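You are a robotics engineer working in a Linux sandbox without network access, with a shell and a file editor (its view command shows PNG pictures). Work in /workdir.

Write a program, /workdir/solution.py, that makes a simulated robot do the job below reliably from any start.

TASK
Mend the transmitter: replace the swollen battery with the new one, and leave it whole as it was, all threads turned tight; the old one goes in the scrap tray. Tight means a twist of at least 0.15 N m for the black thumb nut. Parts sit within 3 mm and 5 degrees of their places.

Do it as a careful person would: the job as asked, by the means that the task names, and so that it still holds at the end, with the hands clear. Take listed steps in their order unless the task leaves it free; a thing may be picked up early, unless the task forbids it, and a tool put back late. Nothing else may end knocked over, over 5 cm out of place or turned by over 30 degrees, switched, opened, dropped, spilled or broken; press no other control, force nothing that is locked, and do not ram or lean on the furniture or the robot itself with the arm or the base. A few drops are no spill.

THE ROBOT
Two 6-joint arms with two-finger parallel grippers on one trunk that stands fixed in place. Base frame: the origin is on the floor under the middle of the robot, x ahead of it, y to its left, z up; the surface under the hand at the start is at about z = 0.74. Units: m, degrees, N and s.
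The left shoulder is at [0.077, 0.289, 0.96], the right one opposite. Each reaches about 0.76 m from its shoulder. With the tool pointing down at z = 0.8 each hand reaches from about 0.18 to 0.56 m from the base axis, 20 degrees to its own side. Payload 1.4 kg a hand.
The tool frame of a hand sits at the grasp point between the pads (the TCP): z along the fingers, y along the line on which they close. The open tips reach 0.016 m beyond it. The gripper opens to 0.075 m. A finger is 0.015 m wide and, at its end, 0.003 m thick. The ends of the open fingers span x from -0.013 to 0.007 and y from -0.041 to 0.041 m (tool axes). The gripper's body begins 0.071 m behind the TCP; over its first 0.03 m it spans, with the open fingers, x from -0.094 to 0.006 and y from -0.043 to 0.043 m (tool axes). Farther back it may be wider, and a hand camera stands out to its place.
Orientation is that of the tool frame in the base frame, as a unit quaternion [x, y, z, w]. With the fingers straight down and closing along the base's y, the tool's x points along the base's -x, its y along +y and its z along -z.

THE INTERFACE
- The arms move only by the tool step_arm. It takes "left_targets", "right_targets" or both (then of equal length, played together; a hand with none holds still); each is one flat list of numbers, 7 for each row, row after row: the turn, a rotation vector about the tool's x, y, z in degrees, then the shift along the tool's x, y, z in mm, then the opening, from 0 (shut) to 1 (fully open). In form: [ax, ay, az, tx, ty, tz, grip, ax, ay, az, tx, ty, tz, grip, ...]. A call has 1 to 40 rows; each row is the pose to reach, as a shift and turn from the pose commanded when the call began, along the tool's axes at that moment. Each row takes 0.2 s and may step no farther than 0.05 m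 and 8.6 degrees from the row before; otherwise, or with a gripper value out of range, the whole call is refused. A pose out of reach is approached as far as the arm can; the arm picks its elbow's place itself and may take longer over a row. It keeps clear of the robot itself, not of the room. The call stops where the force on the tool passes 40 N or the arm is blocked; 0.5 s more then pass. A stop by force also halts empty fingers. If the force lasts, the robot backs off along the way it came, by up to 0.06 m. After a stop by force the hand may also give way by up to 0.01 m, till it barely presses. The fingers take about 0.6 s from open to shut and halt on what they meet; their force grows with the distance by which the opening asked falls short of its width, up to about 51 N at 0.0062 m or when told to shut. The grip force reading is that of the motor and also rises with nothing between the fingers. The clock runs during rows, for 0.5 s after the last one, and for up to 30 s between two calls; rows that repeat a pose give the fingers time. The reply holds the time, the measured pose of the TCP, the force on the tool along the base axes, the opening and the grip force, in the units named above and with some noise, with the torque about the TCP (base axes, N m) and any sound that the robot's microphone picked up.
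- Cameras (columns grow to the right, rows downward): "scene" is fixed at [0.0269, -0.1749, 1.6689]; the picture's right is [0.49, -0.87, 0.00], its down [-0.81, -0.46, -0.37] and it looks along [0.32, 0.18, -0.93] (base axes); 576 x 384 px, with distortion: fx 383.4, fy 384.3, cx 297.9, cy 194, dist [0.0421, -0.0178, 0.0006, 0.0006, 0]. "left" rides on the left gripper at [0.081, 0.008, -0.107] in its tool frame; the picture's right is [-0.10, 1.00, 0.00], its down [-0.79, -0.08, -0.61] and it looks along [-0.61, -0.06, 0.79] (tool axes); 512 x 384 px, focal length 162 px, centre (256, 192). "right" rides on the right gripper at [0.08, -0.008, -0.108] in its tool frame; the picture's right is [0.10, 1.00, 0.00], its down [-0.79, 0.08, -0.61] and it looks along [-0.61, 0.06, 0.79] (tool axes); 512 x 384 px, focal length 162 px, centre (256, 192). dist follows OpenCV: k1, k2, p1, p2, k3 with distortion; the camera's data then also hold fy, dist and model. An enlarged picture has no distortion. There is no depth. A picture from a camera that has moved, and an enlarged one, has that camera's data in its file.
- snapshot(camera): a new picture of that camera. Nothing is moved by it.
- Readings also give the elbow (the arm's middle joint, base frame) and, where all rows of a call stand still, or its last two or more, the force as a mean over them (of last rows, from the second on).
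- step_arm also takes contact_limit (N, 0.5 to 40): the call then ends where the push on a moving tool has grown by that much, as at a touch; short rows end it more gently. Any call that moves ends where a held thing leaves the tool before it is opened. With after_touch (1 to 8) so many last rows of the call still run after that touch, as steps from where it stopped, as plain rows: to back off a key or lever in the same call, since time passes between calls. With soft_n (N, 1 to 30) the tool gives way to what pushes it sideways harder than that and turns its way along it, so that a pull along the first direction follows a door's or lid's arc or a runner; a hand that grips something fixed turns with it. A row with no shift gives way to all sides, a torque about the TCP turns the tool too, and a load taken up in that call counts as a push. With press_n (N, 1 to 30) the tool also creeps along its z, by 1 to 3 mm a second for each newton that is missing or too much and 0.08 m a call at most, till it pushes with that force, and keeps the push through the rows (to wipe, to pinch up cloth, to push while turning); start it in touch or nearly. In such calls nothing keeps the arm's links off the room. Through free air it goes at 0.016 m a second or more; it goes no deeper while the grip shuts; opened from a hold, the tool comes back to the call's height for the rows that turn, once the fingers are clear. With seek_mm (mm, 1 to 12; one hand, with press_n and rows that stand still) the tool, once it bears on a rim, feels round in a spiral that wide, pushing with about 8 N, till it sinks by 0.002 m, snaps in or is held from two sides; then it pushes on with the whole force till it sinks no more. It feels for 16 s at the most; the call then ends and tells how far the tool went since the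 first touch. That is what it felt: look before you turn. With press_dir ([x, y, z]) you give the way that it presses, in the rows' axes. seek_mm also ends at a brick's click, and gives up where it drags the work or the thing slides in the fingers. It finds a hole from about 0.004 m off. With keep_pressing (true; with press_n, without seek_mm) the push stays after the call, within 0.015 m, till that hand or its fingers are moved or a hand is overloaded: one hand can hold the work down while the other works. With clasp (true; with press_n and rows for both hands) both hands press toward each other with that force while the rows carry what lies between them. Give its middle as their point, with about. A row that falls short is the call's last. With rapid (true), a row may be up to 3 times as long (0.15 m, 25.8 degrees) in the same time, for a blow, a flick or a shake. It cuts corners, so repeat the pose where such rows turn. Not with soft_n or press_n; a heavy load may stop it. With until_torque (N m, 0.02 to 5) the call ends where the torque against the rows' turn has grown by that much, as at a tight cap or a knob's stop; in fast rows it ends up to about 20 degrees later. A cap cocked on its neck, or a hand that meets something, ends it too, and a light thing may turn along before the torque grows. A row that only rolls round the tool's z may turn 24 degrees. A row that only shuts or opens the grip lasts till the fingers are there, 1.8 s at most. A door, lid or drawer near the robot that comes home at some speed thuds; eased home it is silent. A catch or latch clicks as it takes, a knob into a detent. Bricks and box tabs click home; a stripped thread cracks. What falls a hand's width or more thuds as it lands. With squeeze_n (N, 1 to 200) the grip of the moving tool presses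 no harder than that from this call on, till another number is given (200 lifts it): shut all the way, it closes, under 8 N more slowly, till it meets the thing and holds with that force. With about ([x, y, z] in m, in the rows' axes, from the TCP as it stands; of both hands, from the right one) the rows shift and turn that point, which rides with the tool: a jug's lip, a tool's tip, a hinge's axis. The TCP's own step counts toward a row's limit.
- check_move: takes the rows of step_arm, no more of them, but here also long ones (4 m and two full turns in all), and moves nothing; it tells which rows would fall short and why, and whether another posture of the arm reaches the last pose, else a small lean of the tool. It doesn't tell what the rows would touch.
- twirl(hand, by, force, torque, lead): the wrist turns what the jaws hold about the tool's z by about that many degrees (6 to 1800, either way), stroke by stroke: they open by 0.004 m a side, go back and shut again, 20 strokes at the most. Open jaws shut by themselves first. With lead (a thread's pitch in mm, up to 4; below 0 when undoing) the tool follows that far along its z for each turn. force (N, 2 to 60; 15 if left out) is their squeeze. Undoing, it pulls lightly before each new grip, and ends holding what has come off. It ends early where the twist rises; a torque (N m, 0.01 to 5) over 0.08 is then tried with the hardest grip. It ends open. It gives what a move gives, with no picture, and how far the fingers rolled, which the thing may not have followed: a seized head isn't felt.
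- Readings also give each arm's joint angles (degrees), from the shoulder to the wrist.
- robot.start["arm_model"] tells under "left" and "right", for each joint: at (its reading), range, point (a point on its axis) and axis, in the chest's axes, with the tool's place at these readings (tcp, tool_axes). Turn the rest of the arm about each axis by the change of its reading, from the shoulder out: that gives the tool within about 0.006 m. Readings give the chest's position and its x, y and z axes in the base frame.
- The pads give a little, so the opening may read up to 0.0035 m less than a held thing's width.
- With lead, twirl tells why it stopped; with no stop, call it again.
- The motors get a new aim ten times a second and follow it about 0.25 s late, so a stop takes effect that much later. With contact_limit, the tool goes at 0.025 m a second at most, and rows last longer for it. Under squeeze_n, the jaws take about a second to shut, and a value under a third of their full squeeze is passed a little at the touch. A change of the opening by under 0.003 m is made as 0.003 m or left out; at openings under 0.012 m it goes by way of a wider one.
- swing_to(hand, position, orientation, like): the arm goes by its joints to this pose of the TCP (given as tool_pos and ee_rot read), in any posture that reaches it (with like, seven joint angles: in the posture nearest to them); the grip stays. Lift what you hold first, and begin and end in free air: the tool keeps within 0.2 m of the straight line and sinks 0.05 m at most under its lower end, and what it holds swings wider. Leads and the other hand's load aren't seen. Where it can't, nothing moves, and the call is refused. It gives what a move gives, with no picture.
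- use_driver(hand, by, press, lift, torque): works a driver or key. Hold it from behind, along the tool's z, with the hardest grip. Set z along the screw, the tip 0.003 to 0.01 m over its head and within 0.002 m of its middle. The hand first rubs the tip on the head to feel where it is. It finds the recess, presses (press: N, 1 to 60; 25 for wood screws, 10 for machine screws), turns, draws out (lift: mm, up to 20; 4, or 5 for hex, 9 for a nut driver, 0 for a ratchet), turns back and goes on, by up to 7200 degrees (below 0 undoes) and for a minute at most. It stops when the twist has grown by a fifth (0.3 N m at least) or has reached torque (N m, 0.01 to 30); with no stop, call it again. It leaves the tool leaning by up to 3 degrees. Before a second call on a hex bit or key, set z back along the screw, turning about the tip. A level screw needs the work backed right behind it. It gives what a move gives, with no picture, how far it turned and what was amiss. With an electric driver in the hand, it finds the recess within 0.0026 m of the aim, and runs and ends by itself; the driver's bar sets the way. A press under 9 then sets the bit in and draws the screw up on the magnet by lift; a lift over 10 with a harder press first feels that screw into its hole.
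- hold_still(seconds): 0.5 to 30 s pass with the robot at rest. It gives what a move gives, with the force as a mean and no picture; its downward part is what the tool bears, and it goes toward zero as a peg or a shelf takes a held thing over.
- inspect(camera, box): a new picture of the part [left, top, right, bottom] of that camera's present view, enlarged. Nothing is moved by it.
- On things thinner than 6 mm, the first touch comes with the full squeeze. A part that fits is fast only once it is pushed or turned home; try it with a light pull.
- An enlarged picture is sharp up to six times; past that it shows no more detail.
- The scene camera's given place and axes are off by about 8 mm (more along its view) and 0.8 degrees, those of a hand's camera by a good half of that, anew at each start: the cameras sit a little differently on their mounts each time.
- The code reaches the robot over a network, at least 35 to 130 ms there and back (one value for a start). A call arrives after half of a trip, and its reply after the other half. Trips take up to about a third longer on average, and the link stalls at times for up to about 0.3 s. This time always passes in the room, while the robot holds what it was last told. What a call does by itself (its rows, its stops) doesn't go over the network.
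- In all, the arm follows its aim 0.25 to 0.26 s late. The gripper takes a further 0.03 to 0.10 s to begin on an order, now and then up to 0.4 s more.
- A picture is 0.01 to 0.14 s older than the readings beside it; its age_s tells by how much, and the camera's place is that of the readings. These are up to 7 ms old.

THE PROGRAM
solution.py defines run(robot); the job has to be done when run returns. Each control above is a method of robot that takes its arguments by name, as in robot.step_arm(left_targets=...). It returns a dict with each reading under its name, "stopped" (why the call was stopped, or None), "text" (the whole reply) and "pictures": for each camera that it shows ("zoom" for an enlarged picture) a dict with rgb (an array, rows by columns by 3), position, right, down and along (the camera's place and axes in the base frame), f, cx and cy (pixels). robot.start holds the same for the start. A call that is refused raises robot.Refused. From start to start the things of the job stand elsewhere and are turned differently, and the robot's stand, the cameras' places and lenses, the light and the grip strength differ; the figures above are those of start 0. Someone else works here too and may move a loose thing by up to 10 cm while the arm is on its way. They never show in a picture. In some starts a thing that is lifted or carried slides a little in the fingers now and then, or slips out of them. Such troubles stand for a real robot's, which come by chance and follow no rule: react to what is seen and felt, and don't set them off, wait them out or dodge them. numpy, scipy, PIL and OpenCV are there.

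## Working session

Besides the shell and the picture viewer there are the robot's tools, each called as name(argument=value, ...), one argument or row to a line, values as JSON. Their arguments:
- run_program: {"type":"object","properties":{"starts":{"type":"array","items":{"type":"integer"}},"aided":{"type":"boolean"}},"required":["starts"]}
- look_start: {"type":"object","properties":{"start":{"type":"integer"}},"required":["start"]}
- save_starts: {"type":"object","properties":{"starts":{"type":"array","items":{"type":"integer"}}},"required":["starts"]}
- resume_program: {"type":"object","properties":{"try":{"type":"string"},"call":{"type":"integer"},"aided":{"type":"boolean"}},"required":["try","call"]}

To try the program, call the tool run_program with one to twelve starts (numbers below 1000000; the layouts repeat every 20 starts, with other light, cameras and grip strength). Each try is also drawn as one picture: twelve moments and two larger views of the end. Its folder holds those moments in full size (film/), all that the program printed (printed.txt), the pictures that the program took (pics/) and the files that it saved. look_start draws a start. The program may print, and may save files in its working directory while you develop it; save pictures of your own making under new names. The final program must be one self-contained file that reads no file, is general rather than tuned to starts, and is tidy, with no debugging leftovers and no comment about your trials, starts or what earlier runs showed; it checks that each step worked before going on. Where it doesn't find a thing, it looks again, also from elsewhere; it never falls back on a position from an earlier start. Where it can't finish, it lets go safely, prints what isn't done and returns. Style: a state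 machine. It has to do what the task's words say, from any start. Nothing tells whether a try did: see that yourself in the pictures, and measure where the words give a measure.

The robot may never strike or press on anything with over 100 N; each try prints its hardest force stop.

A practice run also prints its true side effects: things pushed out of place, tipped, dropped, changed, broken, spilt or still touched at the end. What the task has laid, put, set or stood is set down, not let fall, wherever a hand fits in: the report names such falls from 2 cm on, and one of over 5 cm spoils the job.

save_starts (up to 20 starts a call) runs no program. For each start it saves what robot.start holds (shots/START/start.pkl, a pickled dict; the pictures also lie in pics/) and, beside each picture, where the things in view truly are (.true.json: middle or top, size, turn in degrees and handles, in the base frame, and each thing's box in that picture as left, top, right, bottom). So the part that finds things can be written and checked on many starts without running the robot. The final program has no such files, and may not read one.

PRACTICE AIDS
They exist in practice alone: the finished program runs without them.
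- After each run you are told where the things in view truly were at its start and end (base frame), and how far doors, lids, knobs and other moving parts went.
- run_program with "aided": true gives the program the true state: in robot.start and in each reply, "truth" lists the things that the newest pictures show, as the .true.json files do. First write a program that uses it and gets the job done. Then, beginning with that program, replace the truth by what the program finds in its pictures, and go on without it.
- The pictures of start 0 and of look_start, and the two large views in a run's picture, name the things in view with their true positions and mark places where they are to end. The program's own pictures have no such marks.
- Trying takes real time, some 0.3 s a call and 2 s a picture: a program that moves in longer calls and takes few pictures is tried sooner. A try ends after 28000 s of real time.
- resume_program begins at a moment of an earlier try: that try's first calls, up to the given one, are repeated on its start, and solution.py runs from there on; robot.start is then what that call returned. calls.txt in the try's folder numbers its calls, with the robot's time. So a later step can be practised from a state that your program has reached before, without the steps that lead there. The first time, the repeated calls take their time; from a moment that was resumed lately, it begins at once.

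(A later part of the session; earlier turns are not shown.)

```bash
cd /workdir && cat src/arm.py
```

```text
from see import *


# ---------------------------------------------------------------- an arm

OPEN, TIPS = 75.0, 16.0
HAND = np.array([44.0, 0.0, 166.3])    # from the wrist's centre to the TCP, in the tool's axes
MOUNT = (160, 865)                     # the front and the top of the plate that carries the arms
WRIST, UPPER_ARM, FOREARM, SHOULDER = 74.0, 264.0, 252.24, 20.0
LOWEST = np.array([-140, -88, 0, -88, -88, -118])
HIGHEST = np.array([140, 118, 161, 88, 88, 118])
STIFFNESS = np.array([80, 80, 80, 10, 10, 10])    # N m per radian
FRICTION = np.array([0.22, 0.65, 0.48, 0.36, 0.3, 0.38])    # how far an aim must lead a joint to move it
SUBSETS = np.array(list(itertools.product((False, True), repeat=6)))


def finger_shape(width):
    shape = Shape()
    for side in (-1, 1):
        corners = np.array([[-26.4, 0.2, -12], [-6.7, 0.2, 16], [6.5, 0.2, 16], [6.5, 2.75, 16], [6.5, 7.65, -11.5], [6.5, 17.4, -35]])
        corners[:, 1] = side * (width / 2 + corners[:, 1])
        shape.edge(corners[::-side], -LIGHT, 1.5, closed=False)
    return shape


def hand_solids(width):
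    solids = [solid(at_height(box(-44, 0, 104, 130), -200, -66))]
    for side in (-1, 1):
        for levels in (((17, -7.5, 3.6), (-11.5, -28, 8.5)), ((-11.5, -28, 8.5), (-70, -85, 34))):
            solids.append(solid([(x, side * (width / 2 + y), z) for z, back, thick in levels for x in (back, 7.3) for y in (-0.6, thick)]))
    return solids


def hand_points(width):
    """The points of fingers, body and camera that would touch something first."""
    half = [(0, width / 2 + 3, 16), (6.5, width / 2 + 8, -12), (-27, width / 2 + 8, -12), (-55, width / 2 + 15, -42),
            (6.5, width / 2 + 18, -38), (6, 45, -68), (-94, 45, -71), (-100, 45, -150), (50, 15, -115), (80, 22, -90), (108, 22, -110)]
    return np.array([(x, side * y, z) for x, y, z in half for side in (-1, 1)])


class Arm:
    """One arm with its camera.

    Its joints are the base's turn, shoulder, elbow, and the wrist's pitch, swing and roll. `read` is
    the tool's pose by the motors, `tool` the same corrected by what the camera saw. The aims sent to
    the motors lead each joint by its friction, which is learnt on the way."""

    def __init__(self, robot, side, top):
        self.robot, self.side, self.top = robot, side, top
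        points = np.array(robot.start['arm_model'][side]['point']) + robot.start['chest position']
        self.base = 1000 * np.append(points[0, :2], points[1, 2])
        self.lean, self.lift = np.eye(3), 0.0
        self.band = np.array([-FRICTION, FRICTION])
        self.grip, self.load, self.held, self.heard, self.halt = OPEN, None, None, '', ''
        self.note(robot.start)
        self.aim = self.q
        self.mount, self.mount_quality = inv(self.read) @ View(robot.start['pictures'][side]).told, 0.5

    def note(self, reply):
        self.reply = reply
        self.heard += ''.join(line for line in reply['text'].splitlines() if line.startswith('heard'))
        self.width = 1000 * reply[self.side + '_grip_width']
        read = pose(Rotation.from_quat(reply[self.side + '_ee_rot']).as_matrix(), 1000 * np.array(reply[self.side + '_tool_pos']))
        way = np.sign(self.base[1])
        q = np.delete(reply[self.side + '_joint angles'], 2) * (-way, 1, 1, 1, way, way) - (0, 0, 13.76, 0, 90 * way, 0)
        T, J = self.forward(q), self.jacobian(q)    # joints and pose are both rounded: blend them
        self.q = q + np.linalg.solve(J.T @ J + np.eye(6), J.T @ np.r_[read[:3, 3] - T[:3, 3], turn_of(read @ inv(T))])
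        self.read = self.forward(self.q)

    # Kinematics.

    def forward(self, q):
        base, shoulder, elbow, pitch, swing, roll = q
        angles = np.array([shoulder, shoulder + elbow, shoulder + elbow + pitch - 166.24])
        lengths, a = np.array([UPPER_ARM, FOREARM, -WRIST]), np.radians(angles)
        place = SHOULDER + lengths @ np.sin(a), 0, lengths @ np.cos(a)
        wrist = pose(turn([0, angles[2], 0]) @ turn([swing, 0, 0]) @ turn([0, 0, roll]), place)
        return flat(*self.base, base) @ wrist @ DOWN @ pose(None, HAND)

    def inverse(self, T):
        """The joints for a pose or a stack of poses; the elbow is negative where it is out of reach."""
        w = T[..., :3, 3] - T[..., :3, :3] @ HAND - self.base
        base = np.arctan2(w[..., 1], w[..., 0])
        R = (flat(0, 0, 0, -np.degrees(base)) @ T @ DOWN)[..., :3, :3]
        pitch = np.arctan2(R[..., 0, 2], R[..., 2, 2])
        x, z = np.hypot(w[..., 0], w[..., 1]) - SHOULDER + WRIST * np.sin(pitch), w[..., 2] + WRIST * np.cos(pitch)
        cosine = (x ** 2 + z ** 2 - UPPER_ARM ** 2 - FOREARM ** 2) / (2 * UPPER_ARM * FOREARM)
        elbow = np.arccos(cosine.clip(-1, 1)) - (cosine - 1).clip(0)
        shoulder = np.arctan2(x, z) - np.arctan2(FOREARM * np.sin(elbow), UPPER_ARM + FOREARM * np.cos(elbow))
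        return np.degrees(np.stack([base, shoulder, elbow, pitch - shoulder - elbow + np.radians(166.24),
                                    -np.arcsin(R[..., 1, 2].clip(-1, 1)), np.arctan2(R[..., 1, 0], R[..., 1, 1])], -1))

    def jacobian(self, q):
        T = self.forward(q)
        moved = [self.forward(q + 0.01 * d) for d in np.eye(6)]
        return 100 * np.array([np.r_[M[:3, 3] - T[:3, 3], turn_of(M @ inv(T))] for M in moved]).T

    def bearing(self, T):
        return np.degrees(np.arctan2(T[..., 1, 3] - self.base[1], T[..., 0, 3] - self.base[0]))

    def leaning(self, T):
        """The turn by which the tool truly differs from its reading at T."""
        R = flat(0, 0, 0, self.bearing(T))[..., :3, :3]
        return R @ self.lean @ np.swapaxes(R, -1, -2)

    def true(self, read):
        return pose(self.leaning(read) @ read[:3, :3], read[:3, 3] + (0, 0, self.lift))

    @property
    def tool(self):
        return self.true(self.read)

    @property
    def eye(self):
        return self.tool @ self.mount

    def joints_for(self, T):
        read = raised(T, -self.lift)
        read[..., :3, :3] = np.swapaxes(self.leaning(T), -1, -2) @ T[..., :3, :3]
        return self.inverse(read)

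    def spare(self, T, joints=slice(6)):
        """How far the joints are from their ends at T; a stretched elbow counts as one."""
        q = self.joints_for(T)
        return np.minimum((q - LOWEST) * (1, 1, 0.3, 1, 1, 1), HIGHEST - q)[..., joints].min(-1)

    def level(self, seen, height):
        """Correct lean and lift from a level thing at that height, seen at this pose by the camera."""
        R = turn([0, 0, self.bearing(self.read)])
        self.lean = R.T @ turn(np.degrees(np.cross((self.eye @ seen)[:3, 2], [0, 0, 1]))) @ R @ self.lean
        self.lift += height - (self.eye @ seen)[2, 3]

    # Motion.

    def send(self, aims, grips=None, **options):
        """Play joint aims, a row for each or more where they lie far apart. False if it was stopped."""
        rows, last, pace = [], self.aim, 3 if options.get('rapid') else 1
        for q, grip in zip(aims, grips or [self.grip] * len(aims)):
            q = q.clip(LOWEST + (1, 1, 3, 1, 1, 1), HIGHEST - 1)
            D = inv(self.forward(last)) @ self.forward(q)
            n = int(max(np.linalg.norm(turn_of(D)) / 8.2, np.linalg.norm(D[:3, 3]) / 46) / pace) + 1
            rows += [(last + (q - last) * k / n, grip) for k in range(1, n + 1)]
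            last = q
        for k in range(0, len(rows), 40):
            origin, numbers, before = inv(self.forward(self.aim)), [], (self.aim, self.grip)
            for self.aim, self.grip in rows[k:k + 40]:
                D = origin @ self.forward(self.aim)
                numbers += [float(x) for x in (*turn_of(D), *D[:3, 3], self.grip / OPEN)]
            try:
                self.note(self.robot.step_arm(**{self.side + '_targets': numbers}, **options))
            except self.robot.Refused as refusal:
                self.aim, self.grip = before
                raise Trouble(f'a move was refused: {refusal}')
            trace_move(self)
            if self.reply['stopped'] or 'out of reach' in self.reply['text']:
                self.halt = self.reply['stopped'] or 'out of reach'
                self.rest()
                return False
        return True

    def rest(self):
        """Set the motors' aim to the present pose. After a stop it is not known, and rows count from it."""
        self.aim = self.q
        with contextlib.suppress(self.robot.Refused):
            self.note(self.robot.swing_to(hand=self.side, position=(self.read[:3, 3] / 1000).tolist(),
                                          orientation=Rotation.from_matrix(self.read[:3, :3]).as_quat().tolist(),
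                                          like=self.reply[self.side + '_joint angles']))

    def give(self, q, push):
        """How far the aims must lead the joints for the tool to push with that force and torque."""
        return np.degrees(self.jacobian(q).T @ (np.array(push) * ([0.18 / np.pi] * 3 + [1] * 3)) / STIFFNESS)

    def aims_for(self, route, push=None):
        """Aims that take the joints along the route while the tool pushes with that force and torque."""
        q, lead, aims = self.q, (self.aim - self.q).clip(*self.band), []
        for goal in route:
            lead = np.where(goal - q > 0.015, self.band[1], np.where(goal - q < -0.015, self.band[0], lead))
            q = goal
            aims.append(q + lead + (0 if push is None else self.give(q, push)))
        return aims

    def route(self, poses):
        if self.spare(poses).min() < 0.5:
            raise Trouble(f'the {self.side} arm cannot reach {poses[-1][:3, 3].round()}')
        return list(self.joints_for(poses))

    def play(self, aims, **options):
        whole = self.send(aims, **options)
        if self.has_lost_load():
            raise Trouble(f'the {self.load.name} has left the fingers')
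        if not whole:
            raise Trouble(f'the {self.side} arm was stopped: {self.halt}')

    def go(self, route, learn=0.0, push=None, **options):
        start, aims = self.q, self.aims_for(route, push)
        self.play(aims + aims[-1:] * (learn > 0), **options)
        last = route[-1] - ([start] + route)[-2]
        way, middle, half = np.sign(last) * (np.abs(last) > 0.015), self.band.mean(0), (self.band[1] - self.band[0]) / 2
        surprise = learn * np.abs(way) * (self.aim - self.q - middle - way * half).clip(-3 * FRICTION, 3 * FRICTION)
        wider = (half + way * surprise / 2).clip(0.5 * FRICTION, 2 * FRICTION)
        self.band = middle + surprise + way * (half - wider) + [-wider, wider]

    def move(self, goal, step=20.0, **options):
        self.go(self.route(line(self.tool, goal, step)), **options)

    def nudge(self, goal, learn=0.55):
        """A fine move. Each joint that moves adds an error, more so when it turns back: use the best few."""
        weights = np.array([1, 1, 0.6, 0.7, 0.7, 1.1])
        J = self.jacobian(self.q) * weights[:, None]
        wanted = J @ (self.route(goal[None])[0] - self.q)
        lead, options = self.aim - self.q - self.band.mean(0), []
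        for subset in SUBSETS:
            d = np.linalg.lstsq(J * subset + 0.0, wanted, rcond=1e-4)[0] * subset
            scatter = np.linalg.norm(J, axis=0) * FRICTION * np.where(d * lead > 0, 0.06, 0.2) * subset
            options.append((np.sum((J @ d - wanted) ** 2) + np.sum(scatter ** 2) + 0.3 * np.sum(d.clip(-1, 1) ** 2), d))
        d = min(options, key=lambda option: option[0])[1]
        if d.any():
            self.go([self.q + d / 2, self.q + d], learn)
        return d.any()

    def creep(self, change, ease=True):
        """Take up the slack of the joints that are to change, and move their aims on. The others hold best when eased."""
        way = np.sign(change)
        lead = np.maximum(way * (self.aim - self.q), way * self.band.mean(0) + 0.3 * (self.band[1] - self.band[0]))
        self.play([np.where(way == 0, self.q + self.band.mean(0) if ease else self.aim, self.q + way * lead + change)])

    def dip(self, depth):
        """Go down by the shoulder alone, which cannot stray from its arc, till the tool is that deep or is borne."""
        goal, step = self.read[2, 3] - depth, -1.8 / self.jacobian(self.q)[2, 1]
        for k in range(int(depth) + 5):
            if self.read[2, 3] > goal and (self.aim - self.q)[1] < self.band[1, 1] + 0.8:
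                self.creep(np.array([0, step, 0, 0, 0, 0]), ease=k == 0)

    def settle(self, goal, within=0.8):
        for _ in range(4):
            shift, angle = (goal - self.tool)[:3, 3] * (1, 1, 0.7), turn_of(goal @ inv(self.tool))
            if (np.linalg.norm(shift) < within and np.linalg.norm(angle) < 1.2 * within) or not self.nudge(goal):
                return

    def post(self, bearing, radius=300, height=280):
        """A pose high above the table; the bearing counts away from the other arm."""
        return flat(*self.base[:2], TABLE, bearing * np.sign(self.base[1])) @ flat(radius, 0, height) @ pose(turn([0, -10, 0])) @ DOWN

    def travel(self, goal, height):
        """Go to the goal by way of that height, in an arc round the arm's base that keeps a load level."""
        step, ends = 28 if self.load else 42, (self.tool, goal)
        a, b = (np.array([np.linalg.norm(T[:2, 3] - self.base[:2]), self.bearing(T), T[2, 3], self.joints_for(T)[[0, 5]].sum()])
                for T in ends)
        slants = [flat(0, 0, 0, -yaw) @ pose(T[:3, :3]) for T, yaw in zip(ends, (a[3], b[3]))]
        change = turn_of(slants[1] @ inv(slants[0]))
        n = int(max(np.linalg.norm((goal - self.tool)[:3, 3]) / step, np.hypot(b[3] - a[3], np.linalg.norm(change)) / 7)) + 2
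        arc = []
        for k in np.linspace(0, 1, n + 1):
            k -= np.sin(2 * np.pi * k) / 12
            radius, bearing, z, yaw = a + (b - a) * k
            place = flat(*self.base[:2], max(z, height), bearing) @ flat(radius, 0, 0, yaw - bearing)
            arc.append(place @ pose(turn(k * change)) @ slants[0])
        arc = self.drawn_in(np.array(arc))
        self.go(self.route(np.concatenate([line(self.tool, arc[0], step), arc[1:], line(arc[-1], goal, step / 2)])), learn=0.3)

    def drawn_in(self, path):
        """The path, drawn in towards the arm's base where it is out of reach or meets something tall."""
        points = np.vstack([hand_points(self.grip)] + ([apply(self.held, self.load.corners())] if self.load else []))
        depths = np.arange(0, 250, 3.0)

        def drawn(depth):
            moved = path + 0 * depth[..., None, None]
            moved[..., :3, 3] -= flat(0, 0, 0, self.bearing(path))[:, :3, 0] * depth[..., None]
            return moved

        choices = drawn(depths[:, None] + np.zeros(len(path)))
        needed = depths[((self.spare(choices, slice(1, 4)) > 3) & (self.top.room(apply(choices, points)) > 15)).argmax(0)]
        steps = np.arange(len(path))
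        return drawn((needed - 30 * (np.abs(steps - steps[:, None]) - 1).clip(0)).max(1))

    def touch_down(self, most):
        """Sink in small steps till the tool is borne. False if it meets nothing within that depth."""
        heights = [np.inf, self.read[2, 3]]
        for _ in range(int(most / 3) + 2):
            lead, step = self.aim - self.q, self.inverse(raised(self.read, -3)) - self.q
            lead = np.where(step > 0.015, np.maximum(lead, self.band[1]), np.where(step < -0.015, np.minimum(lead, self.band[0]), lead))
            self.play([self.q + lead + step])
            heights.append(self.read[2, 3])
            if heights[-3] - heights[-1] < 1.6:
                return True
        return False

    def press(self, force):
        """Push straight down from where the tool is, and ease off again."""
        self.send(self.aims_for([self.q], (0, 0, -force, 0, 0, 0)) * 2)
        self.send(self.aims_for([self.q]))

    def twist(self):
        """The torque against a clockwise turn of the hand, in N m."""
        return self.reply[self.side + '_wrist_torque'][2]

    def spin(self):
        """How far the upright hand is turned, anticlockwise."""
        return self.q[0] + self.q[5]

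    # The fingers.

    def jaws(self, order, width, **options):
        """Give the fingers an order, with the arm at ease, and wait till they have come to that width."""
        aim = self.q + (self.aim - self.q).clip(*self.band)
        for _ in range(4):
            self.send([aim] * 3, [self.grip, self.grip, order], **options)
            if abs(self.width - width) < 1.8:
                break

    def open(self, width):
        self.jaws(width, width)

    def shut(self, thing):
        self.heard = ''
        self.jaws(0, thing.width_in_hand, squeeze_n=thing.squeeze)
        if abs(self.width - thing.width_in_hand) > 3:
            raise Trouble(f'the fingers have missed the {thing.name}')

    def has_lost_load(self):
        return self.load is not None and self.width < self.load.width_in_hand - 3.5

    # The camera.

    def picture(self, points=None, margin=10):
        """The whole view, or the part that holds these points enlarged."""
        if points is None:
            return View(self.robot.snapshot(camera=self.side)['pictures'][self.side])
        P = apply(inv(self.eye), points)
        uv = P[:, :2] / np.maximum(P[:, 2:], 20) * 162 + (256, 192)
        low, high = (uv.min(0) - margin).clip(0, (512, 384)), (uv.max(0) + margin).clip(0, (512, 384))
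        half = min(256, max((high[0] - low[0]) / 2, (high[1] - low[1]) * 2 / 3, 44)) * np.array([1, 0.75])
        middle = ((low + high) / 2).clip(half, (512, 384) - half)
        corners = [int(round(x)) for x in (*(middle - half), *(middle + half))]
        return View(self.robot.inspect(camera=self.side, box=corners)['pictures']['zoom'])

    def covers(self, thing=None):
        """What hides a thing from the camera: the hand and its load."""
        back = inv(self.mount)
        return [(hand_solids(self.width), back)] + ([(self.load.cover, back @ self.held)] if self.load not in (None, thing) else [])

    def calibrate(self):
        """Find where the camera truly sits from the outline of the fingers."""
        shape = finger_shape(self.width)
        view = self.picture(apply(self.tool, shape.points), 16)
        T, quality = fit(view, shape, inv(self.mount), (), (15, 15, 15, 0.6, 0.6, 0.6), (40, 30, 20, 14, 10, 7, 5, 3, 3))
        trace('calibrate', self.side, quality)
        if quality > self.mount_quality:
            self.mount, self.mount_quality = inv(T), quality
```

```bash
cd /workdir && cat src/things.py src/dbg.py; cat x/stop5.py
```

```text
from arm import *


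# ---------------------------------------------------------------- the things

STICKS, STUDS = [(-58, 16), (58, 16)], [(-62, -40), (62, -40)]
RIM = box(0, 0, 190, 130, 23.6, 4)
LUG = box(0, -2.5, 15, 14)
ANY = 99.0


def grasp(x, y, z, yaw, tilt=0, sideways=0):
    """The tool's pose with the fingertips at a point. A positive tilt lowers the camera."""
    return flat(x, y, z, yaw) @ pose(turn([sideways, 0, 0]) @ turn([0, -tilt, 0])) @ DOWN @ pose(None, (0, 0, -TIPS))


def turned(profile):
    """The corners of a round body with these radii at these heights."""
    return np.vstack([at_height(disc(0, 0, radius), z) for radius, z in profile])


def plate_shape():
    shape = Shape().loop(RIM, 5, WHITE, 4).loop(box(0, 27.9, 47.8, 33.8), 5, -LIGHT)
    shape.loop(box(0, -32, 43.2, 18.3), 5, -np.array([0, 0.3, 0.7]))
    for x in range(-18, 19, 6):
        shape.loop(box(x, -55, 1.85, 7.9), 5, -LIGHT, 4)
    for x, y in STICKS:
        shape.loop(disc(x, y, 21.9), 5, -LIGHT)
    return shape.block(LUG, 5, 23)


def housing_shape():
    shape = Shape().loop(RIM, 34, WHITE, 4).loop(box(0, 0, 183.5, 123.6, 20.3, 4), 34, -LIGHT, 4)
    for x, y in STICKS:
        shape.body(-LIGHT, 3, at_height(box(x, y, 36, 36, 3, 2), 6.6, 26.8))
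    for x, y, w, h in ((0, 63.5, 150, 2.5), (0, -63.5, 150, 2.5), (93.5, 0, 2.5, 90), (-93.5, 0, 2.5, 90)):
        shape.block(box(x, y, w, h), 0, 33.5)
    return shape


def board_shape():
    shape = Shape().loop(box(0, 0, 56.1, 117, 3, 2), 1.7, GREEN).loop(box(0, 28, 40.25, 26.3), 16, LIGHT, 2)
    return shape.block(box(0, 28, 45, 31), 2, 15.5).block(box(0, -32, 40, 16), 4, 18)


def battery_shape():
    return Shape().loop(box(0, 26.9, 33.2, 13.2), 18, RED, 2)


class Thing:
    """Something that is looked at. Its place is 'loose', 'seat', 'tray' or 'hand'."""

    middle = (0, 0)                   # of its outline
    doubt = (ANY, ANY, 8, 5, 5, ANY)  # of its pose before a look
    yaws = range(0, 360, 6)           # that look different
    patch_span = 16                   # how far its middle may be from that of its colour
    sight = 250                       # within which it shows how the camera leans
    pose, place, spot = None, 'loose', None
    lie, lies = 0, (0,)               # by how much it is toppled, and may be
    righting = np.eye(4)              # its pose, over a level place, when it is let go there

    def lay(self, lie):
        self.lie = lie

    def is_itself(self, view, seen):
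        """Whether what has its outline in a picture also has its colour."""
        return True

    def dots(self):
        """Points all over the underside."""
        axes = [middle + np.linspace(-size, size, size // 40 + 2) / 2 for middle, size in zip(self.middle, self.size)]
        return np.array(list(itertools.product(*axes, [0])))

    def corners(self, margin=0):
        return at_height(box(*self.middle, self.size[0] + 2 * margin, self.size[1] + 2 * margin), 0, self.size[2])

    def distance(self, T, points):
        """How far the points are from the outline of the thing at T."""
        beyond = np.abs(apply(inv(T), points)[..., :2] - self.middle) - np.array(self.size[:2]) / 2
        return np.linalg.norm(beyond.clip(0), axis=-1)


class Tray(Thing):
    name, size, floor = 'scrap tray', (130, 110, 28), 4
    colour, patch, patch_span = 'red', (14000, 14), 30    # area and height of what shows that colour
    shape = Shape().body(RED, 4, at_height(box(0, 0, 130, 110, 8), 0, 28)).block(box(0, 0, 104, 114), -2, 4)    # hides the label's edge
    doubt, yaws, sight = (ANY, ANY, 8, 1.5, 1.5, ANY), range(0, 180, 6), 0


class Part(Thing):
    """Something that is handled. It has a seat in the transmitter and engages `entry` above it."""

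    place, fast, squeeze, snaps = 'seat', True, 30, False
    play = 0.7                        # how far its keys may miss their marks as it goes in
    sunk, slack = 0, 3                # how high it rests before it is made fast, and how much higher it may seem
    lead_in = (0, 0, 45)              # from where, off its seat, the camera sees past it
    hover, presses = 4.5, 0           # how high over its entry it is aligned; how often it was pressed
    doubt_in_hand = (5, 5, 5, 5, 5, 5)
    grasps, far_grasps = [], []       # each with its cost; the latter serve only to bring it within reach
    slants = [(20, 0, 0), (-20, 0, 0), (0, 20, 0), (0, -20, 0)]    # how it may lean on something after a fall

    def __init__(self, name, x=0, y=0):
        self.name, self.seat = name, flat(x, y, self.level)
        self.cover = [solid(self.corners())]


class Round(Part):
    keys, slants, sight = np.zeros((1, 3)), [], 0
    doubt_in_hand, opening, play, hover = (1, 1, 1.5, 1, 1, 0.1), 38, 0.5, 3.5

    def __init__(self, *arguments):
        super().__init__(*arguments)
        self.lay(0)

    def lay(self, lie):
        """Take the form of the upright or the toppled part. Its frame stays level; it topples towards x."""
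        T = pose(turn([0, lie, 0])) @ flat(0, 0, -self.size[2] / 2)
        middle = -apply(T, np.vstack(self.upright.bodies[0][2]))[:, 2].min()
        self.lie, self.shape = lie, Shape().add(self.upright, raised(T, middle))
        self.cover = [solid(piece) for piece in self.shape.bodies[0][2]]
        self.doubt, self.yaws = ((ANY, ANY, 3, 1, 2, ANY), range(0, 360, 12)) if lie % 180 else ((ANY, ANY, 3, 1, 1, 0.1), (0,))
        from_above = [grasp(0, 0, 0, yaw) for yaw in range(0, 360, 180 if lie % 180 else 30)]
        if lie:
            self.grasps = [(grasp((4 - middle) * np.tan(np.radians(abs(tilt))), 0, 4, yaw, tilt), 0) for yaw, tilt in ((0, -30), (180, 42))]
            self.far_grasps = [(grip, 25) for grip in from_above]
            self.righting = pose(turn([0, -72, 0]), (0, 0, 17)) @ flat(0, 0, -middle)
        else:
            self.grasps, self.righting = [(grip, 0) for grip in from_above], np.eye(4)
            self.far_grasps = [(flat(0, 0, 0, yaw) @ grasp(tilt / 10, 0, tilt / 9, 0, tilt), tilt / 3)
                               for yaw in range(0, 360, 30) for tilt in (18, 34)]


class Knob(Round):
    size, level, entry, width_in_hand = (25, 25, 18), 41, 11, 23.5
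    colour, patch, lies = 'blue', (700, 12), (0, 83, 180)
    upright = Shape().body(BLUE, 1.5, turned([(11.35, 0), (11.35, 15.5)]), turned([(12.5, 15.5), (12.5, 16.5), (9.5, 18)]))
    upright.loop(disc(0, 0, 3)[::-1], 0, -LIGHT).block(disc(0, 0, 10), 0.3, 15)
    sunk, slack, snaps, ground, squeeze, forces = 1, 4, True, -2, 25, (8, 14, 20, 26)


class Nut(Round):
    size, level, entry, width_in_hand = (23, 23, 14), 39, 13, 21.2
    colour, patch, lies = 'black', (550, 9), (0, 90)
    upright = Shape().body(-LIGHT, 1.5, turned([(11.15, 3.8), (11.15, 13)]), turned([(6, 0), (6, 3.8)]))
    sunk, slack, squeeze, full_turn, turned = 4.8, 3.5, 28, 2200, 0


class Plate(Part):
    size, level, entry, width_in_hand, opening, squeeze = (190, 130, 23), 34, 18, 15.3, 30, 200
    colour, patch, patch_span = 'white', (18000, 5), 45
    shape, keys = plate_shape(), at_height(STUDS, 0)
    grasps, lead_in, slack = [(grasp(0, -2.5, 9.5, 90, 20), 0)], (0, 30, 45), 4.5
    far_grasps = [(grasp(0, -2.5, 9.5, yaw, tilt), 20) for yaw in range(0, 360, 90) for tilt in (0, 20)]

    def __init__(self, name):
        super().__init__(name)
        self.cover = [solid(at_height(RIM * 1.015, -0.5, 5.5))]


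class Board(Part):
    size, level, entry, width_in_hand, opening = (56, 117, 18), 26, 8, 45.3, 58
    colour, patch, patch_span = 'green', (3500, 2), 30
    shape, keys = board_shape(), at_height([(12, -53), (-22, 53)], 0)
    grasps = [(grasp(0, 28, 4 + tilt / 8, 90, tilt), tilt / 4) for tilt in (0, 8, 16)]
    far_grasps = [(grasp(0, 28, 4 + tilt / 8, yaw, tilt), 15 + tilt / 4) for yaw in (90, 270) for tilt in (0, 16, 30)]


class Pad(Part):
    size, level, entry, width_in_hand, opening, squeeze = (46, 24, 17), 27.7, 5, 42.9, 56, 10
    colour, patch = 'orange', (1200, 10)
    shape = Shape().body(ORANGE, 2, at_height(box(0, 0, 46.3, 24.25), 0, 3.5), at_height(box(0, 0, 40, 15, 1), 3.5, 15.3))
    doubt, yaws, sight = (ANY, ANY, 2, 2, 2, ANY), range(0, 180, 6), 0
    keys = at_height(box(0, 0, 46, 24), 0)
    grasps = [(grasp(0, 0, 6, yaw, tilt), tilt / 4) for yaw in (90, 270) for tilt in (0, 15)]


class Battery(Part):
    size, level, entry, width_in_hand, opening = (36, 70, 18), 5, 8, 36, 52
    grasps = [(grasp(0, 0, 5 + tilt / 10, yaw, tilt), tilt / 4) for yaw in (90, 270) for tilt in (0, 12, 24)]
    leaning_back = [(grasp(0, 0, 6.2, yaw, -12), 3) for yaw in (90, 270)]    # these give no lever to pry with
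    keys, snaps, ground, play, sunk = at_height(box(0, 0, 26, 50), 0), True, 0, 0.85, 1
    forces = (16, 22, 28)
    far_grasps = [(grasp(0, -way * y, 7, 90 * way, tilt), tilt / 3)
                  for way in (1, -1) for y, tilt in ((8, 28), (14, 33), (20, 37), (22, 42))]
    far_grasps += [(grasp(0, 0, 8 + tilt / 15, yaw, tilt, sideways), 20 + tilt / 4)
                   for yaw in (90, 270) for tilt in (0, 12, 24) for sideways in (-14, 14)]

    def is_itself(self, view, seen):
        face = view.project(apply(seen, at_height(disc(0, -8, 13), 18)))
        return (sample(view.mask('green').astype(np.float32), face[None]).mean() > 0.1) == (self.colour == 'green')


class NewBattery(Battery):
    colour, patch, place, fast, squeeze = 'green', (2400, 14), 'loose', False, 200
    grasps = Battery.grasps + Battery.leaning_back
    shape = battery_shape().body(LEAF, 2, np.vstack([at_height(box(0, 0, 34, 68), 0, 18), at_height(box(0, 0, 36, 70, 1.5, 1), 1, 17)]))


class OldBattery(Battery):
    colour, patch, patch_span = 'red', (420, 18), 34
    far_grasps = Battery.far_grasps + Battery.leaning_back
    shape = battery_shape().loop(box(0, 0, 36, 70, 1.5, 1), 17, BEIGE, 3).loop(disc(0, -19.9, 11.2) * (1, 0.91), 19.3, -LIGHT)


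class Transmitter(Thing):
    name, size, middle = 'transmitter', (194, 205, 59), (0, 37.5)
    colour, patch, patch_span = 'orange', (800, 42), 42
    housing = housing_shape()
    posts = [solid(at_height(box(x, y, 6, 6), 0, 52)) for x, y in STICKS + STUDS]
    posts += [solid(at_height(box(x, y, 36, 36), 0, 27)) for x, y in STICKS]
    posts += [solid(at_height(box(x, 102, 12, 76), 0, 26)) for x in (-40, 40)]
    width_in_hand, opening, squeeze, cover = 14.8, 30, 200, []
    grasps = [(grasp(0, -2.5, 43.5, yaw, tilt), tilt / 4) for yaw in range(0, 360, 90) for tilt in (0, 10, 20, 30)]

    def __init__(self):
        self.knobs = [Knob('stick knob', *xy) for xy in STICKS]
        self.nuts = [Nut('thumb nut', *xy) for xy in STUDS]
        self.plate, self.board, self.pad = Plate('face plate'), Board('screen board'), Pad('key pad', 0, -32)
        self.old, self.new = OldBattery('swollen battery'), NewBattery('new battery')
        self.parts = self.knobs + self.nuts + [self.plate, self.pad, self.board, self.old, self.new]

    @property
    def shape(self):
        if self.plate.place != 'seat':
            shape = Shape().add(self.housing, np.eye(4))
            return shape.add(self.board.shape, self.board.seat) if self.board.place == 'seat' else shape
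        shape = Shape().add(self.plate.shape, self.plate.seat)
        shape.solids += [part.cover[0] @ inv(part.seat) for part in self.knobs + self.nuts if part.place == 'seat']
        return shape

    @property
    def solids(self):
        return self.shape.solids + self.posts + [solid(at_height(RIM, 0, 39))] * (self.plate.place == 'seat')

    def clearance(self, points):
        """How far a set of points keeps from the transmitter as it now is."""
        points = apply(inv(self.pose), points)
        return np.min([(points @ planes[:, :3].T + planes[:, 3]).max(-1) for planes in self.solids], 0).min(-1)


class Top:
    """A map of the table's top in cells of 10 mm, each judged from the nearest view of it."""

    CELLS = np.stack(np.meshgrid(np.arange(0, 1000, 10), np.arange(-800, 810, 10), TABLE, indexing='ij'), -1)[:, :, 0]

    def __init__(self):
        self.range = np.full(self.CELLS.shape[:2], 900.0)
        self.bare, self.white = np.zeros((2, *self.range.shape), bool)
        self.to_edge, self.to_tall = self.range.copy(), self.range.copy()

    def note(self, view, eye, covers, transmitter):
        points = apply(inv(eye), self.CELLS)
        distance = np.linalg.norm(points, axis=2)
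        seen = view.shows(points.reshape(-1, 3), covers).reshape(distance.shape) & (distance < self.range)
        u, v = view.project(points[seen]).round().astype(int).T
        self.range[seen], self.bare[seen], self.white[seen] = distance[seen], view.mask('table')[v, u], view.mask('white')[v, u]
        self.white[transmitter.plate.distance(transmitter.pose, self.CELLS) < 50] = False
        bare = cv2.morphologyEx(self.bare.astype(np.uint8), cv2.MORPH_OPEN, np.ones((5, 5)))
        _, patches, stats, _ = cv2.connectedComponentsWithStats(bare)
        top = self.hull(np.isin(patches, 1 + np.flatnonzero(stats[1:, 4] > 150))) * (self.CELLS[..., 0] > MOUNT[0] - 10)
        tall = cv2.morphologyEx((self.white * top).astype(np.uint8), cv2.MORPH_CLOSE, np.ones((7, 7))) * ~self.bare
        tall = cv2.morphologyEx(tall, cv2.MORPH_OPEN, np.ones((5, 5)))
        self.to_edge, self.to_tall = (10 * cv2.distanceTransform(free, cv2.DIST_L2, 5).clip(0, 90) for free in (top, 1 - tall))

    @staticmethod
    def hull(mask):
        filled = np.zeros(mask.shape, np.uint8)
        return cv2.fillConvexPoly(filled, cv2.convexHull(cv2.findNonZero(mask.astype(np.uint8))), 1) if mask.any() else filled

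    @staticmethod
    def at(field, points):
        i, j = np.moveaxis((points[..., :2] / 10 + (0.5, 80.5)).astype(int).clip(0, np.array(field.shape) - 1), -1, 0)
        return field[i, j]

    def room(self, points):
        """How far a set of points keeps from what is tall."""
        return self.at(self.to_tall, points).min(-1)

    def bears(self, points):
        return (self.at(self.to_edge, points) > 0) & (self.at(self.to_tall, points) > 0)

    def block(self, points):
        """Lay nothing more at these points."""
        near = np.linalg.norm(self.CELLS[:, :, None] - points, axis=3).min(2) < 20
        self.to_edge[near] = 1
import io, base64, traceback, pickle, time
np.set_printoptions(precision=1, suppress=True, linewidth=220)
RESUME = None; PAD = 1300
class Dev:
    robot = None; n = 0; truth = []; logs = []
def fmt(x):
    if isinstance(x, np.ndarray) and x.shape == (4, 4): return f'[{x[0,3]:.1f} {x[1,3]:.1f} {x[2,3]:.1f} y{yaw_of(x):.1f} t{min(tilt_of(x),180-tilt_of(x)):.1f}]'
    if isinstance(x, (float, np.floating)): return f'{x:.2f}'
    return str(x)
def trace(*a):
    print(f'{Dev.robot.calls if Dev.robot else 0:4d}', *[fmt(x) for x in a])
def trace_move(a):
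    r = a.reply
    print(f'{Dev.robot.calls:4d}     . {a.side[0]} t{r["time_s"]:.0f}', fmt(a.tool), 'F', np.array(r[a.side + '_ft_force']), 'Mz', r[a.side + '_wrist_torque'][2], f'w{a.width:.1f}', 'lead', np.array2string(a.aim - a.q, precision=2))
def overlay(view, shape, T, covers, text=''):
    k = 1 if view.size[0] > 600 else 1.5
    im = cv2.resize(view.rgb, None, fx=k, fy=k, interpolation=cv2.INTER_CUBIC)[..., ::-1].copy()
    seen = shape.seen_from(inv(T)[:3, 3])
    i, uv, n = edges_in(view, seen, T, covers)
    if len(i):
        off, st = match(view, uv, n, seen.contrasts[i], 3)
        for p, o, s in zip(uv, off, st):
            cv2.circle(im, tuple(np.round(((p + 0.5) * k - 0.5) * 8).astype(int)), 9, (0, 255, 0) if abs(o) < 1.3 and s > 3 else (0, 0, 255), -1, cv2.LINE_AA, 3)
    cv2.putText(im, text, (5, im.shape[0] - 8), 0, 0.7, (0, 255, 255), 2)
    return im
def trace_fit(arm, name, view, shape, guess, T, covers, quality):
    d = inv(guess) @ T
    trace('   fit', name, f'q={quality:.2f}', 'd', d[:3, 3], turn_of(d), 'at', arm.eye @ T, 'lean', turn_of(arm.lean), f'lift {arm.lift:.1f}')
    tag = f'fit_{Dev.robot.calls:04d}_{name.replace(" ", "")}'
    cv2.imwrite(tag + '.jpg', overlay(view, shape, T, covers, f'{name} {quality:.2f}'))
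    Dev.logs.append(dict(call=Dev.robot.calls, name=name, rgb=cv2.imencode('.png', view.rgb)[1], f=view.f, centre=view.centre, guess=guess, T=T, covers=covers, quality=quality, tool=arm.tool, mount=arm.mount))
def trace_truth(*names):
    H = [t for t in Dev.truth if t['name'] == 'transmitter housing']
    S = flat(*(1000 * np.array(H[0]['centre'][:2])), 740, H[0]['yaw']) @ flat(0, -37.5, 0) if H else None
    for t in Dev.truth:
        if 'centre' in t and any(n in t['name'] for n in names):
            c = 1000 * np.array(t['centre'])
            if H and len(names) == 1 and np.abs(apply(inv(S), c)[:2]).max() > 100: continue
            print('        truth', t['name'], c, 'yaw', t['yaw'], 'tilt', t['tilt'], *(('rel', apply(inv(S), c)) if H else ()))
class Proxy:
    def __init__(self, r): self.r = r; self.start = r.start; self.Refused = r.Refused; self.calls = 0; self.t = 0
    def __getattr__(self, name):
        f = getattr(self.r, name)
        def g(**k):
            self.calls += 1; out = f(**k); self.t = out.get('time_s', self.t)
            if out.get('truth'): Dev.truth = out['truth']
            extra = [l for l in out['text'].split('\n') if l and not l.startswith(('left_', 'right_', 'chest', 'time', 'left joints', 'right joints', 'stops so'))]
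            if extra and name not in ('snapshot', 'inspect'): print(f'{self.calls:4d}  ##', name, extra)
            return out
        return g
def trace_state(job, state):
    robot = Dev.robot
    print(f'{robot.calls:4d} == {state.__name__} t={robot.t:.0f} cpu={time.process_time():.0f}', getattr(job.part, 'name', ''), job.to)
    class P(pickle.Pickler):
        def persistent_id(self, o):
            if o is robot: return 'robot'
            if isinstance(o, type) and globals().get(o.__name__) is o: return o.__name__
    for a in job.arms: a.reply = {k: v for k, v in a.reply.items() if k not in ('pictures', 'truth')}
    with open(f'ck_{robot.calls:04d}_{state.__name__}.pkl', 'wb') as f: P(f).dump((job, state.__name__))
    if STOP and STOP(job, state.__name__): raise SystemExit
STOP = None
def run(robot):
    Dev.robot = p = Proxy(robot); Dev.truth = robot.start.get('truth') or []
    try:
        if RESUME:
            class U(pickle.Unpickler):
                def persistent_load(self, k): return p if k == 'robot' else globals()[k]
            p.calls = RESUME[0]
            job, name = U(io.BytesIO(zlib.decompress(base64.b64decode(RESUME[1])))).load()
            job.run(getattr(job, START or name))
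        else:
            job = Job(p); job.run(job.prepare)
    except SystemExit: print('STOPPED')
    except Exception: print(traceback.format_exc())
    finally:
        pickle.dump(Dev.logs, open('log.pkl', 'wb'))
        print(' ' * PAD)
import zlib
START = None
def trace_survey(job, views):
    for t in (job.body, job.tray, job.body.new): trace('FOUND', t.name, t.pose)
    pickle.dump([(a.side, a.true(read) @ a.mount, cv2.imencode('.png', v.rgb)[1], a.covers()) for a, read, v in views], open('survey.pkl', 'wb'))
    cv2.imwrite('map.png', draw_map(job))
def draw_map(job, k=4):
    top = job.top
    im = np.zeros(top.bare.shape + (3,), np.uint8) + 60
    im[top.to_edge > 0] = (150, 110, 80); im[top.bare] = (220, 160, 110); im[top.white] = (200, 200, 200); im[top.to_tall == 0] = (200, 100, 220)
    im = cv2.resize(im[::-1, ::-1].copy(), None, fx=k, fy=k, interpolation=cv2.INTER_NEAREST)
    px = lambda P: np.c_[(805 - P[:, 1]) * k / 10, (995 - P[:, 0]) * k / 10].round().astype(np.int32)
    for t in (job.body, job.tray, *job.body.parts):
        for T, c in ((t.pose if t.place in ('loose', 'tray') else None, (0, 0, 0)), (t.spot, (0, 255, 255))):
            if T is not None: cv2.polylines(im, [px(apply(T, t.corners()[:4]))], True, c)
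    return im
def trace_map(job): cv2.imwrite(f'map_{Dev.robot.calls:04d}.png', draw_map(job))
def trace_look(job):
    if Dev.truth:
        job.arm.picture(); trace_truth(job.part.name.split()[0] if 'batt' in job.part.name else job.part.name[-5:])
def trace_error(e):
    if not isinstance(e, Trouble): print(traceback.format_exc())
STOP = lambda job, name: job.troubles >= 5 or job.errands > 30
```

```bash
cd /workdir && cat x/inject.py; echo ----; cat x/others.py; echo ----; cat x/knobs.py; echo ---; cat x/pad.py; echo; cat states.sh show.sh; cat t/cover.py t/ck.py
```

```text
import random
class Inj:
    p_drop = 0.3; p_move = 0.3; rng = None; drops = 0; most = 99
def _rng(arm):
    if Inj.rng is None: Inj.rng = random.Random(str(arm.robot.start['text']) + str(arm.robot.calls))
    return Inj.rng
_travel, _play, _approach = Arm.travel, Arm.play, Job.approach
def travel(self, goal, height):
    self.drop = self.load is not None and Inj.drops < Inj.most and not self.load.lie and _rng(self).random() < (Inj.p_drop.get(self.load.name, 0) if isinstance(Inj.p_drop, dict) else Inj.p_drop)
    _travel(self, goal, height)
def play(self, aims, **options):
    if getattr(self, 'drop', False):
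        self.drop = False; Inj.drops += 1
        k = _rng(self).randrange(0, max(1, len(aims) - 2)); aims = aims[:k + 3]
        trace('INJECT drop', self.load.name, k)
        self.send(aims, [0] * k + [self.width + 6] * (len(aims) - k))
        self.send([self.aim] * 4, [0] * 4)
        self.picture(); trace_truth(self.load.name.split()[-1], '-')
        raise Trouble(f'the {self.load.name} has left the fingers')
    _play(self, aims, **options)
def approach(self):
    part, r = self.part, _rng(self.arm)
    if part.place == 'loose' and not part.lie and not self.inside(part.pose) and not getattr(part, 'shifted', 0) and r.random() < Inj.p_move:
        for _ in range(30):
            T = pose(None, turn([0, 0, r.uniform(0, 360)])[:, 0] * r.uniform(60, 100)) @ part.pose @ flat(0, 0, 0, r.uniform(-30, 30) * (len(part.yaws) > 1))
            if self.strain(self.arm, T @ self.grip, part) < np.inf and self.crowding(part, T) < np.inf:
                trace('INJECT move', part.name, part.pose, T); part.pose = T; part.shifted = 1
                break
    return _approach(self)
Arm.travel, Arm.play, Job.approach = travel, play, approach
STOP = lambda job, name: job.troubles >= 4 + Inj.drops or job.errands > 50
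----
Inj.p_drop = {'thumb nut': 0.15, 'face plate': 0.25, 'screen board': 0.3, 'swollen battery': 0.35, 'new battery': 0.35}; Inj.most = 2; Inj.p_move = 0.2; PAD = 2500
STOP = lambda job, name: job.troubles >= 6 + Inj.drops or job.errands > 50
----
Inj.p_drop = 0.55; Inj.most = 3; Inj.p_move = 0.5; PAD = 2500
def to_do(self):
    K = self.body.knobs
    if all(k.place == 'loose' and not k.lie and not self.inside(k.pose) for k in K): self.back = True
    e = [(k, 'table') for k in K if k.lie]
    if not getattr(self, 'back', False): return e + [(k, 'table') for k in K if k.place == 'seat' or self.inside(k.pose)]
    return e + [(k, 'seat') for k in K if not k.fast]
Job.to_do = to_do
---
PAD = 2500
STOP = lambda job, name: job.troubles >= 5 or job.errands > 40
_to_do, _press = Job.to_do, Job.press
def to_do(self):
    b = self.body
    if b.plate.place == 'loose' and not getattr(self, 'pad_out', 0):
        if b.pad.place != 'loose': return [(b.pad, 'table')]
        self.pad_out = 1; b.pad.place, b.pad.fast = 'seat', True
        self.top.block(apply(b.pad.pose, b.pad.dots()))
        trace('INJECT pad out')
    return _to_do(self)
def press(self):
    part = self.part
    if part.presses == 0 and part is not self.body.knobs[1]:
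        part.forces = (0.5,); trace('INJECT weak press')
    elif 'forces' in part.__dict__: del part.forces
    return _press(self)
Job.to_do, Job.press = to_do, press

#!/bin/bash
# states.sh run_prefix: errands and troubles
for d in /workdir/runs/$1*; do echo "--- $(basename $d)"; grep -E "== (approach|slide|report|finish)|^[A-Za-z_ ]+: |Error|##" $d/printed.txt | grep -v -E "heard: (pop|snap)'\]|twist|torque" | sed -E 's/ cpu=[0-9]+//; s/== approach //; s/ +/ /g; s/(stick|thumb|face|screen|key) //; s/ battery//' | cut -c1-${2:-110} | awk '/^ ?[0-9]+ t=/{printf "%s;", $0; next} {print "\n   " $0}'; echo; done
#!/bin/bash
# show.sh run_dir from to [width]: compact log
awk -v a=$2 -v b=$3 '{ if ($1 ~ /^[0-9]+$/) n=$1; if (n>=a && n<=b) print }' /workdir/runs/$1/printed.txt | sed -E 's/ +/ /g; s/ lead \[.*//; s/ lean \[.*//; s/\[ /[/g' | cut -c1-${4:-130}
import os
os.environ['OMP_NUM_THREADS']='1'; os.environ['OPENBLAS_NUM_THREADS']='1'
exec(open('/workdir/t/ck.py').read())
import re,sys,collections
from multiprocessing import Pool
trace=lambda *a:None
trace_map=lambda *a:None
def cks():
    out={}
    for d in sorted(glob.glob('/workdir/runs/027*')+glob.glob('/workdir/runs/03[0236]*')):
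        m=re.search(r'(\d+) plan new battery',open(d+'/printed.txt').read())
        if m and os.path.exists(f:=f'{d}/ck_{int(m[1]):04d}_plan.pkl'): out[int(d.split('start')[1])%20]=f
    return out
def fix(job):
    job.failed=[]
    for p in job.body.parts:
        if isinstance(p,Round): p.lay(0)
    return job
def one(a):
    lay,f=a; job=fix(load(f)); b=job.body; res=[]
    order=[b.new,b.board,b.plate]+b.nuts+b.knobs
    for p in order:
        if p.place!='loose': continue
        T0=p.pose; n=bad=0; ex=[]
        for k,ang in enumerate(range(0,360,45)):
            for r in (60,100):
                p.pose=flat(T0[0,3]+r*np.cos(np.radians(ang)),T0[1,3]+r*np.sin(np.radians(ang)),740,yaw_of(T0)+(-15,15)[k%2])
                pts=apply(p.pose,p.dots())
                if not job.top.bears(pts).all() or Top.at(job.top.to_edge,pts).min()<10 or min(o.distance(o.pose,pts).min() for o in job.others(p))<8: continue
                n+=1
                try: job.choose(p,'seat')
                except Trouble: bad+=1; ex.append(tuple(int(x) for x in (*p.pose[:2,3],yaw_of(p.pose))))
        res.append((lay,p.name,fmt(T0),n,bad,ex))
        p.place='seat'; p.fast=True; p.pose=b.pose@p.seat
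    return res
if __name__=='__main__':
    tot=collections.defaultdict(lambda:[0,0])
    with Pool(4) as P:
        for res in P.imap(one,sorted(cks().items())):
            for lay,name,T,n,bad,ex in res:
                tot[name][0]+=n; tot[name][1]+=bad
                if bad and len(sys.argv)>1: print(lay,name,T,f'{bad}/{n}',ex)
    print(dict(tot))
exec(open('/workdir/t/base.py').read())
class R0:
    calls=0
def load(f):
    class U(pickle.Unpickler):
        def persistent_load(self,k): return R0() if k=='robot' else globals()[k]
    return U(open(f,'rb')).load()[0]
```

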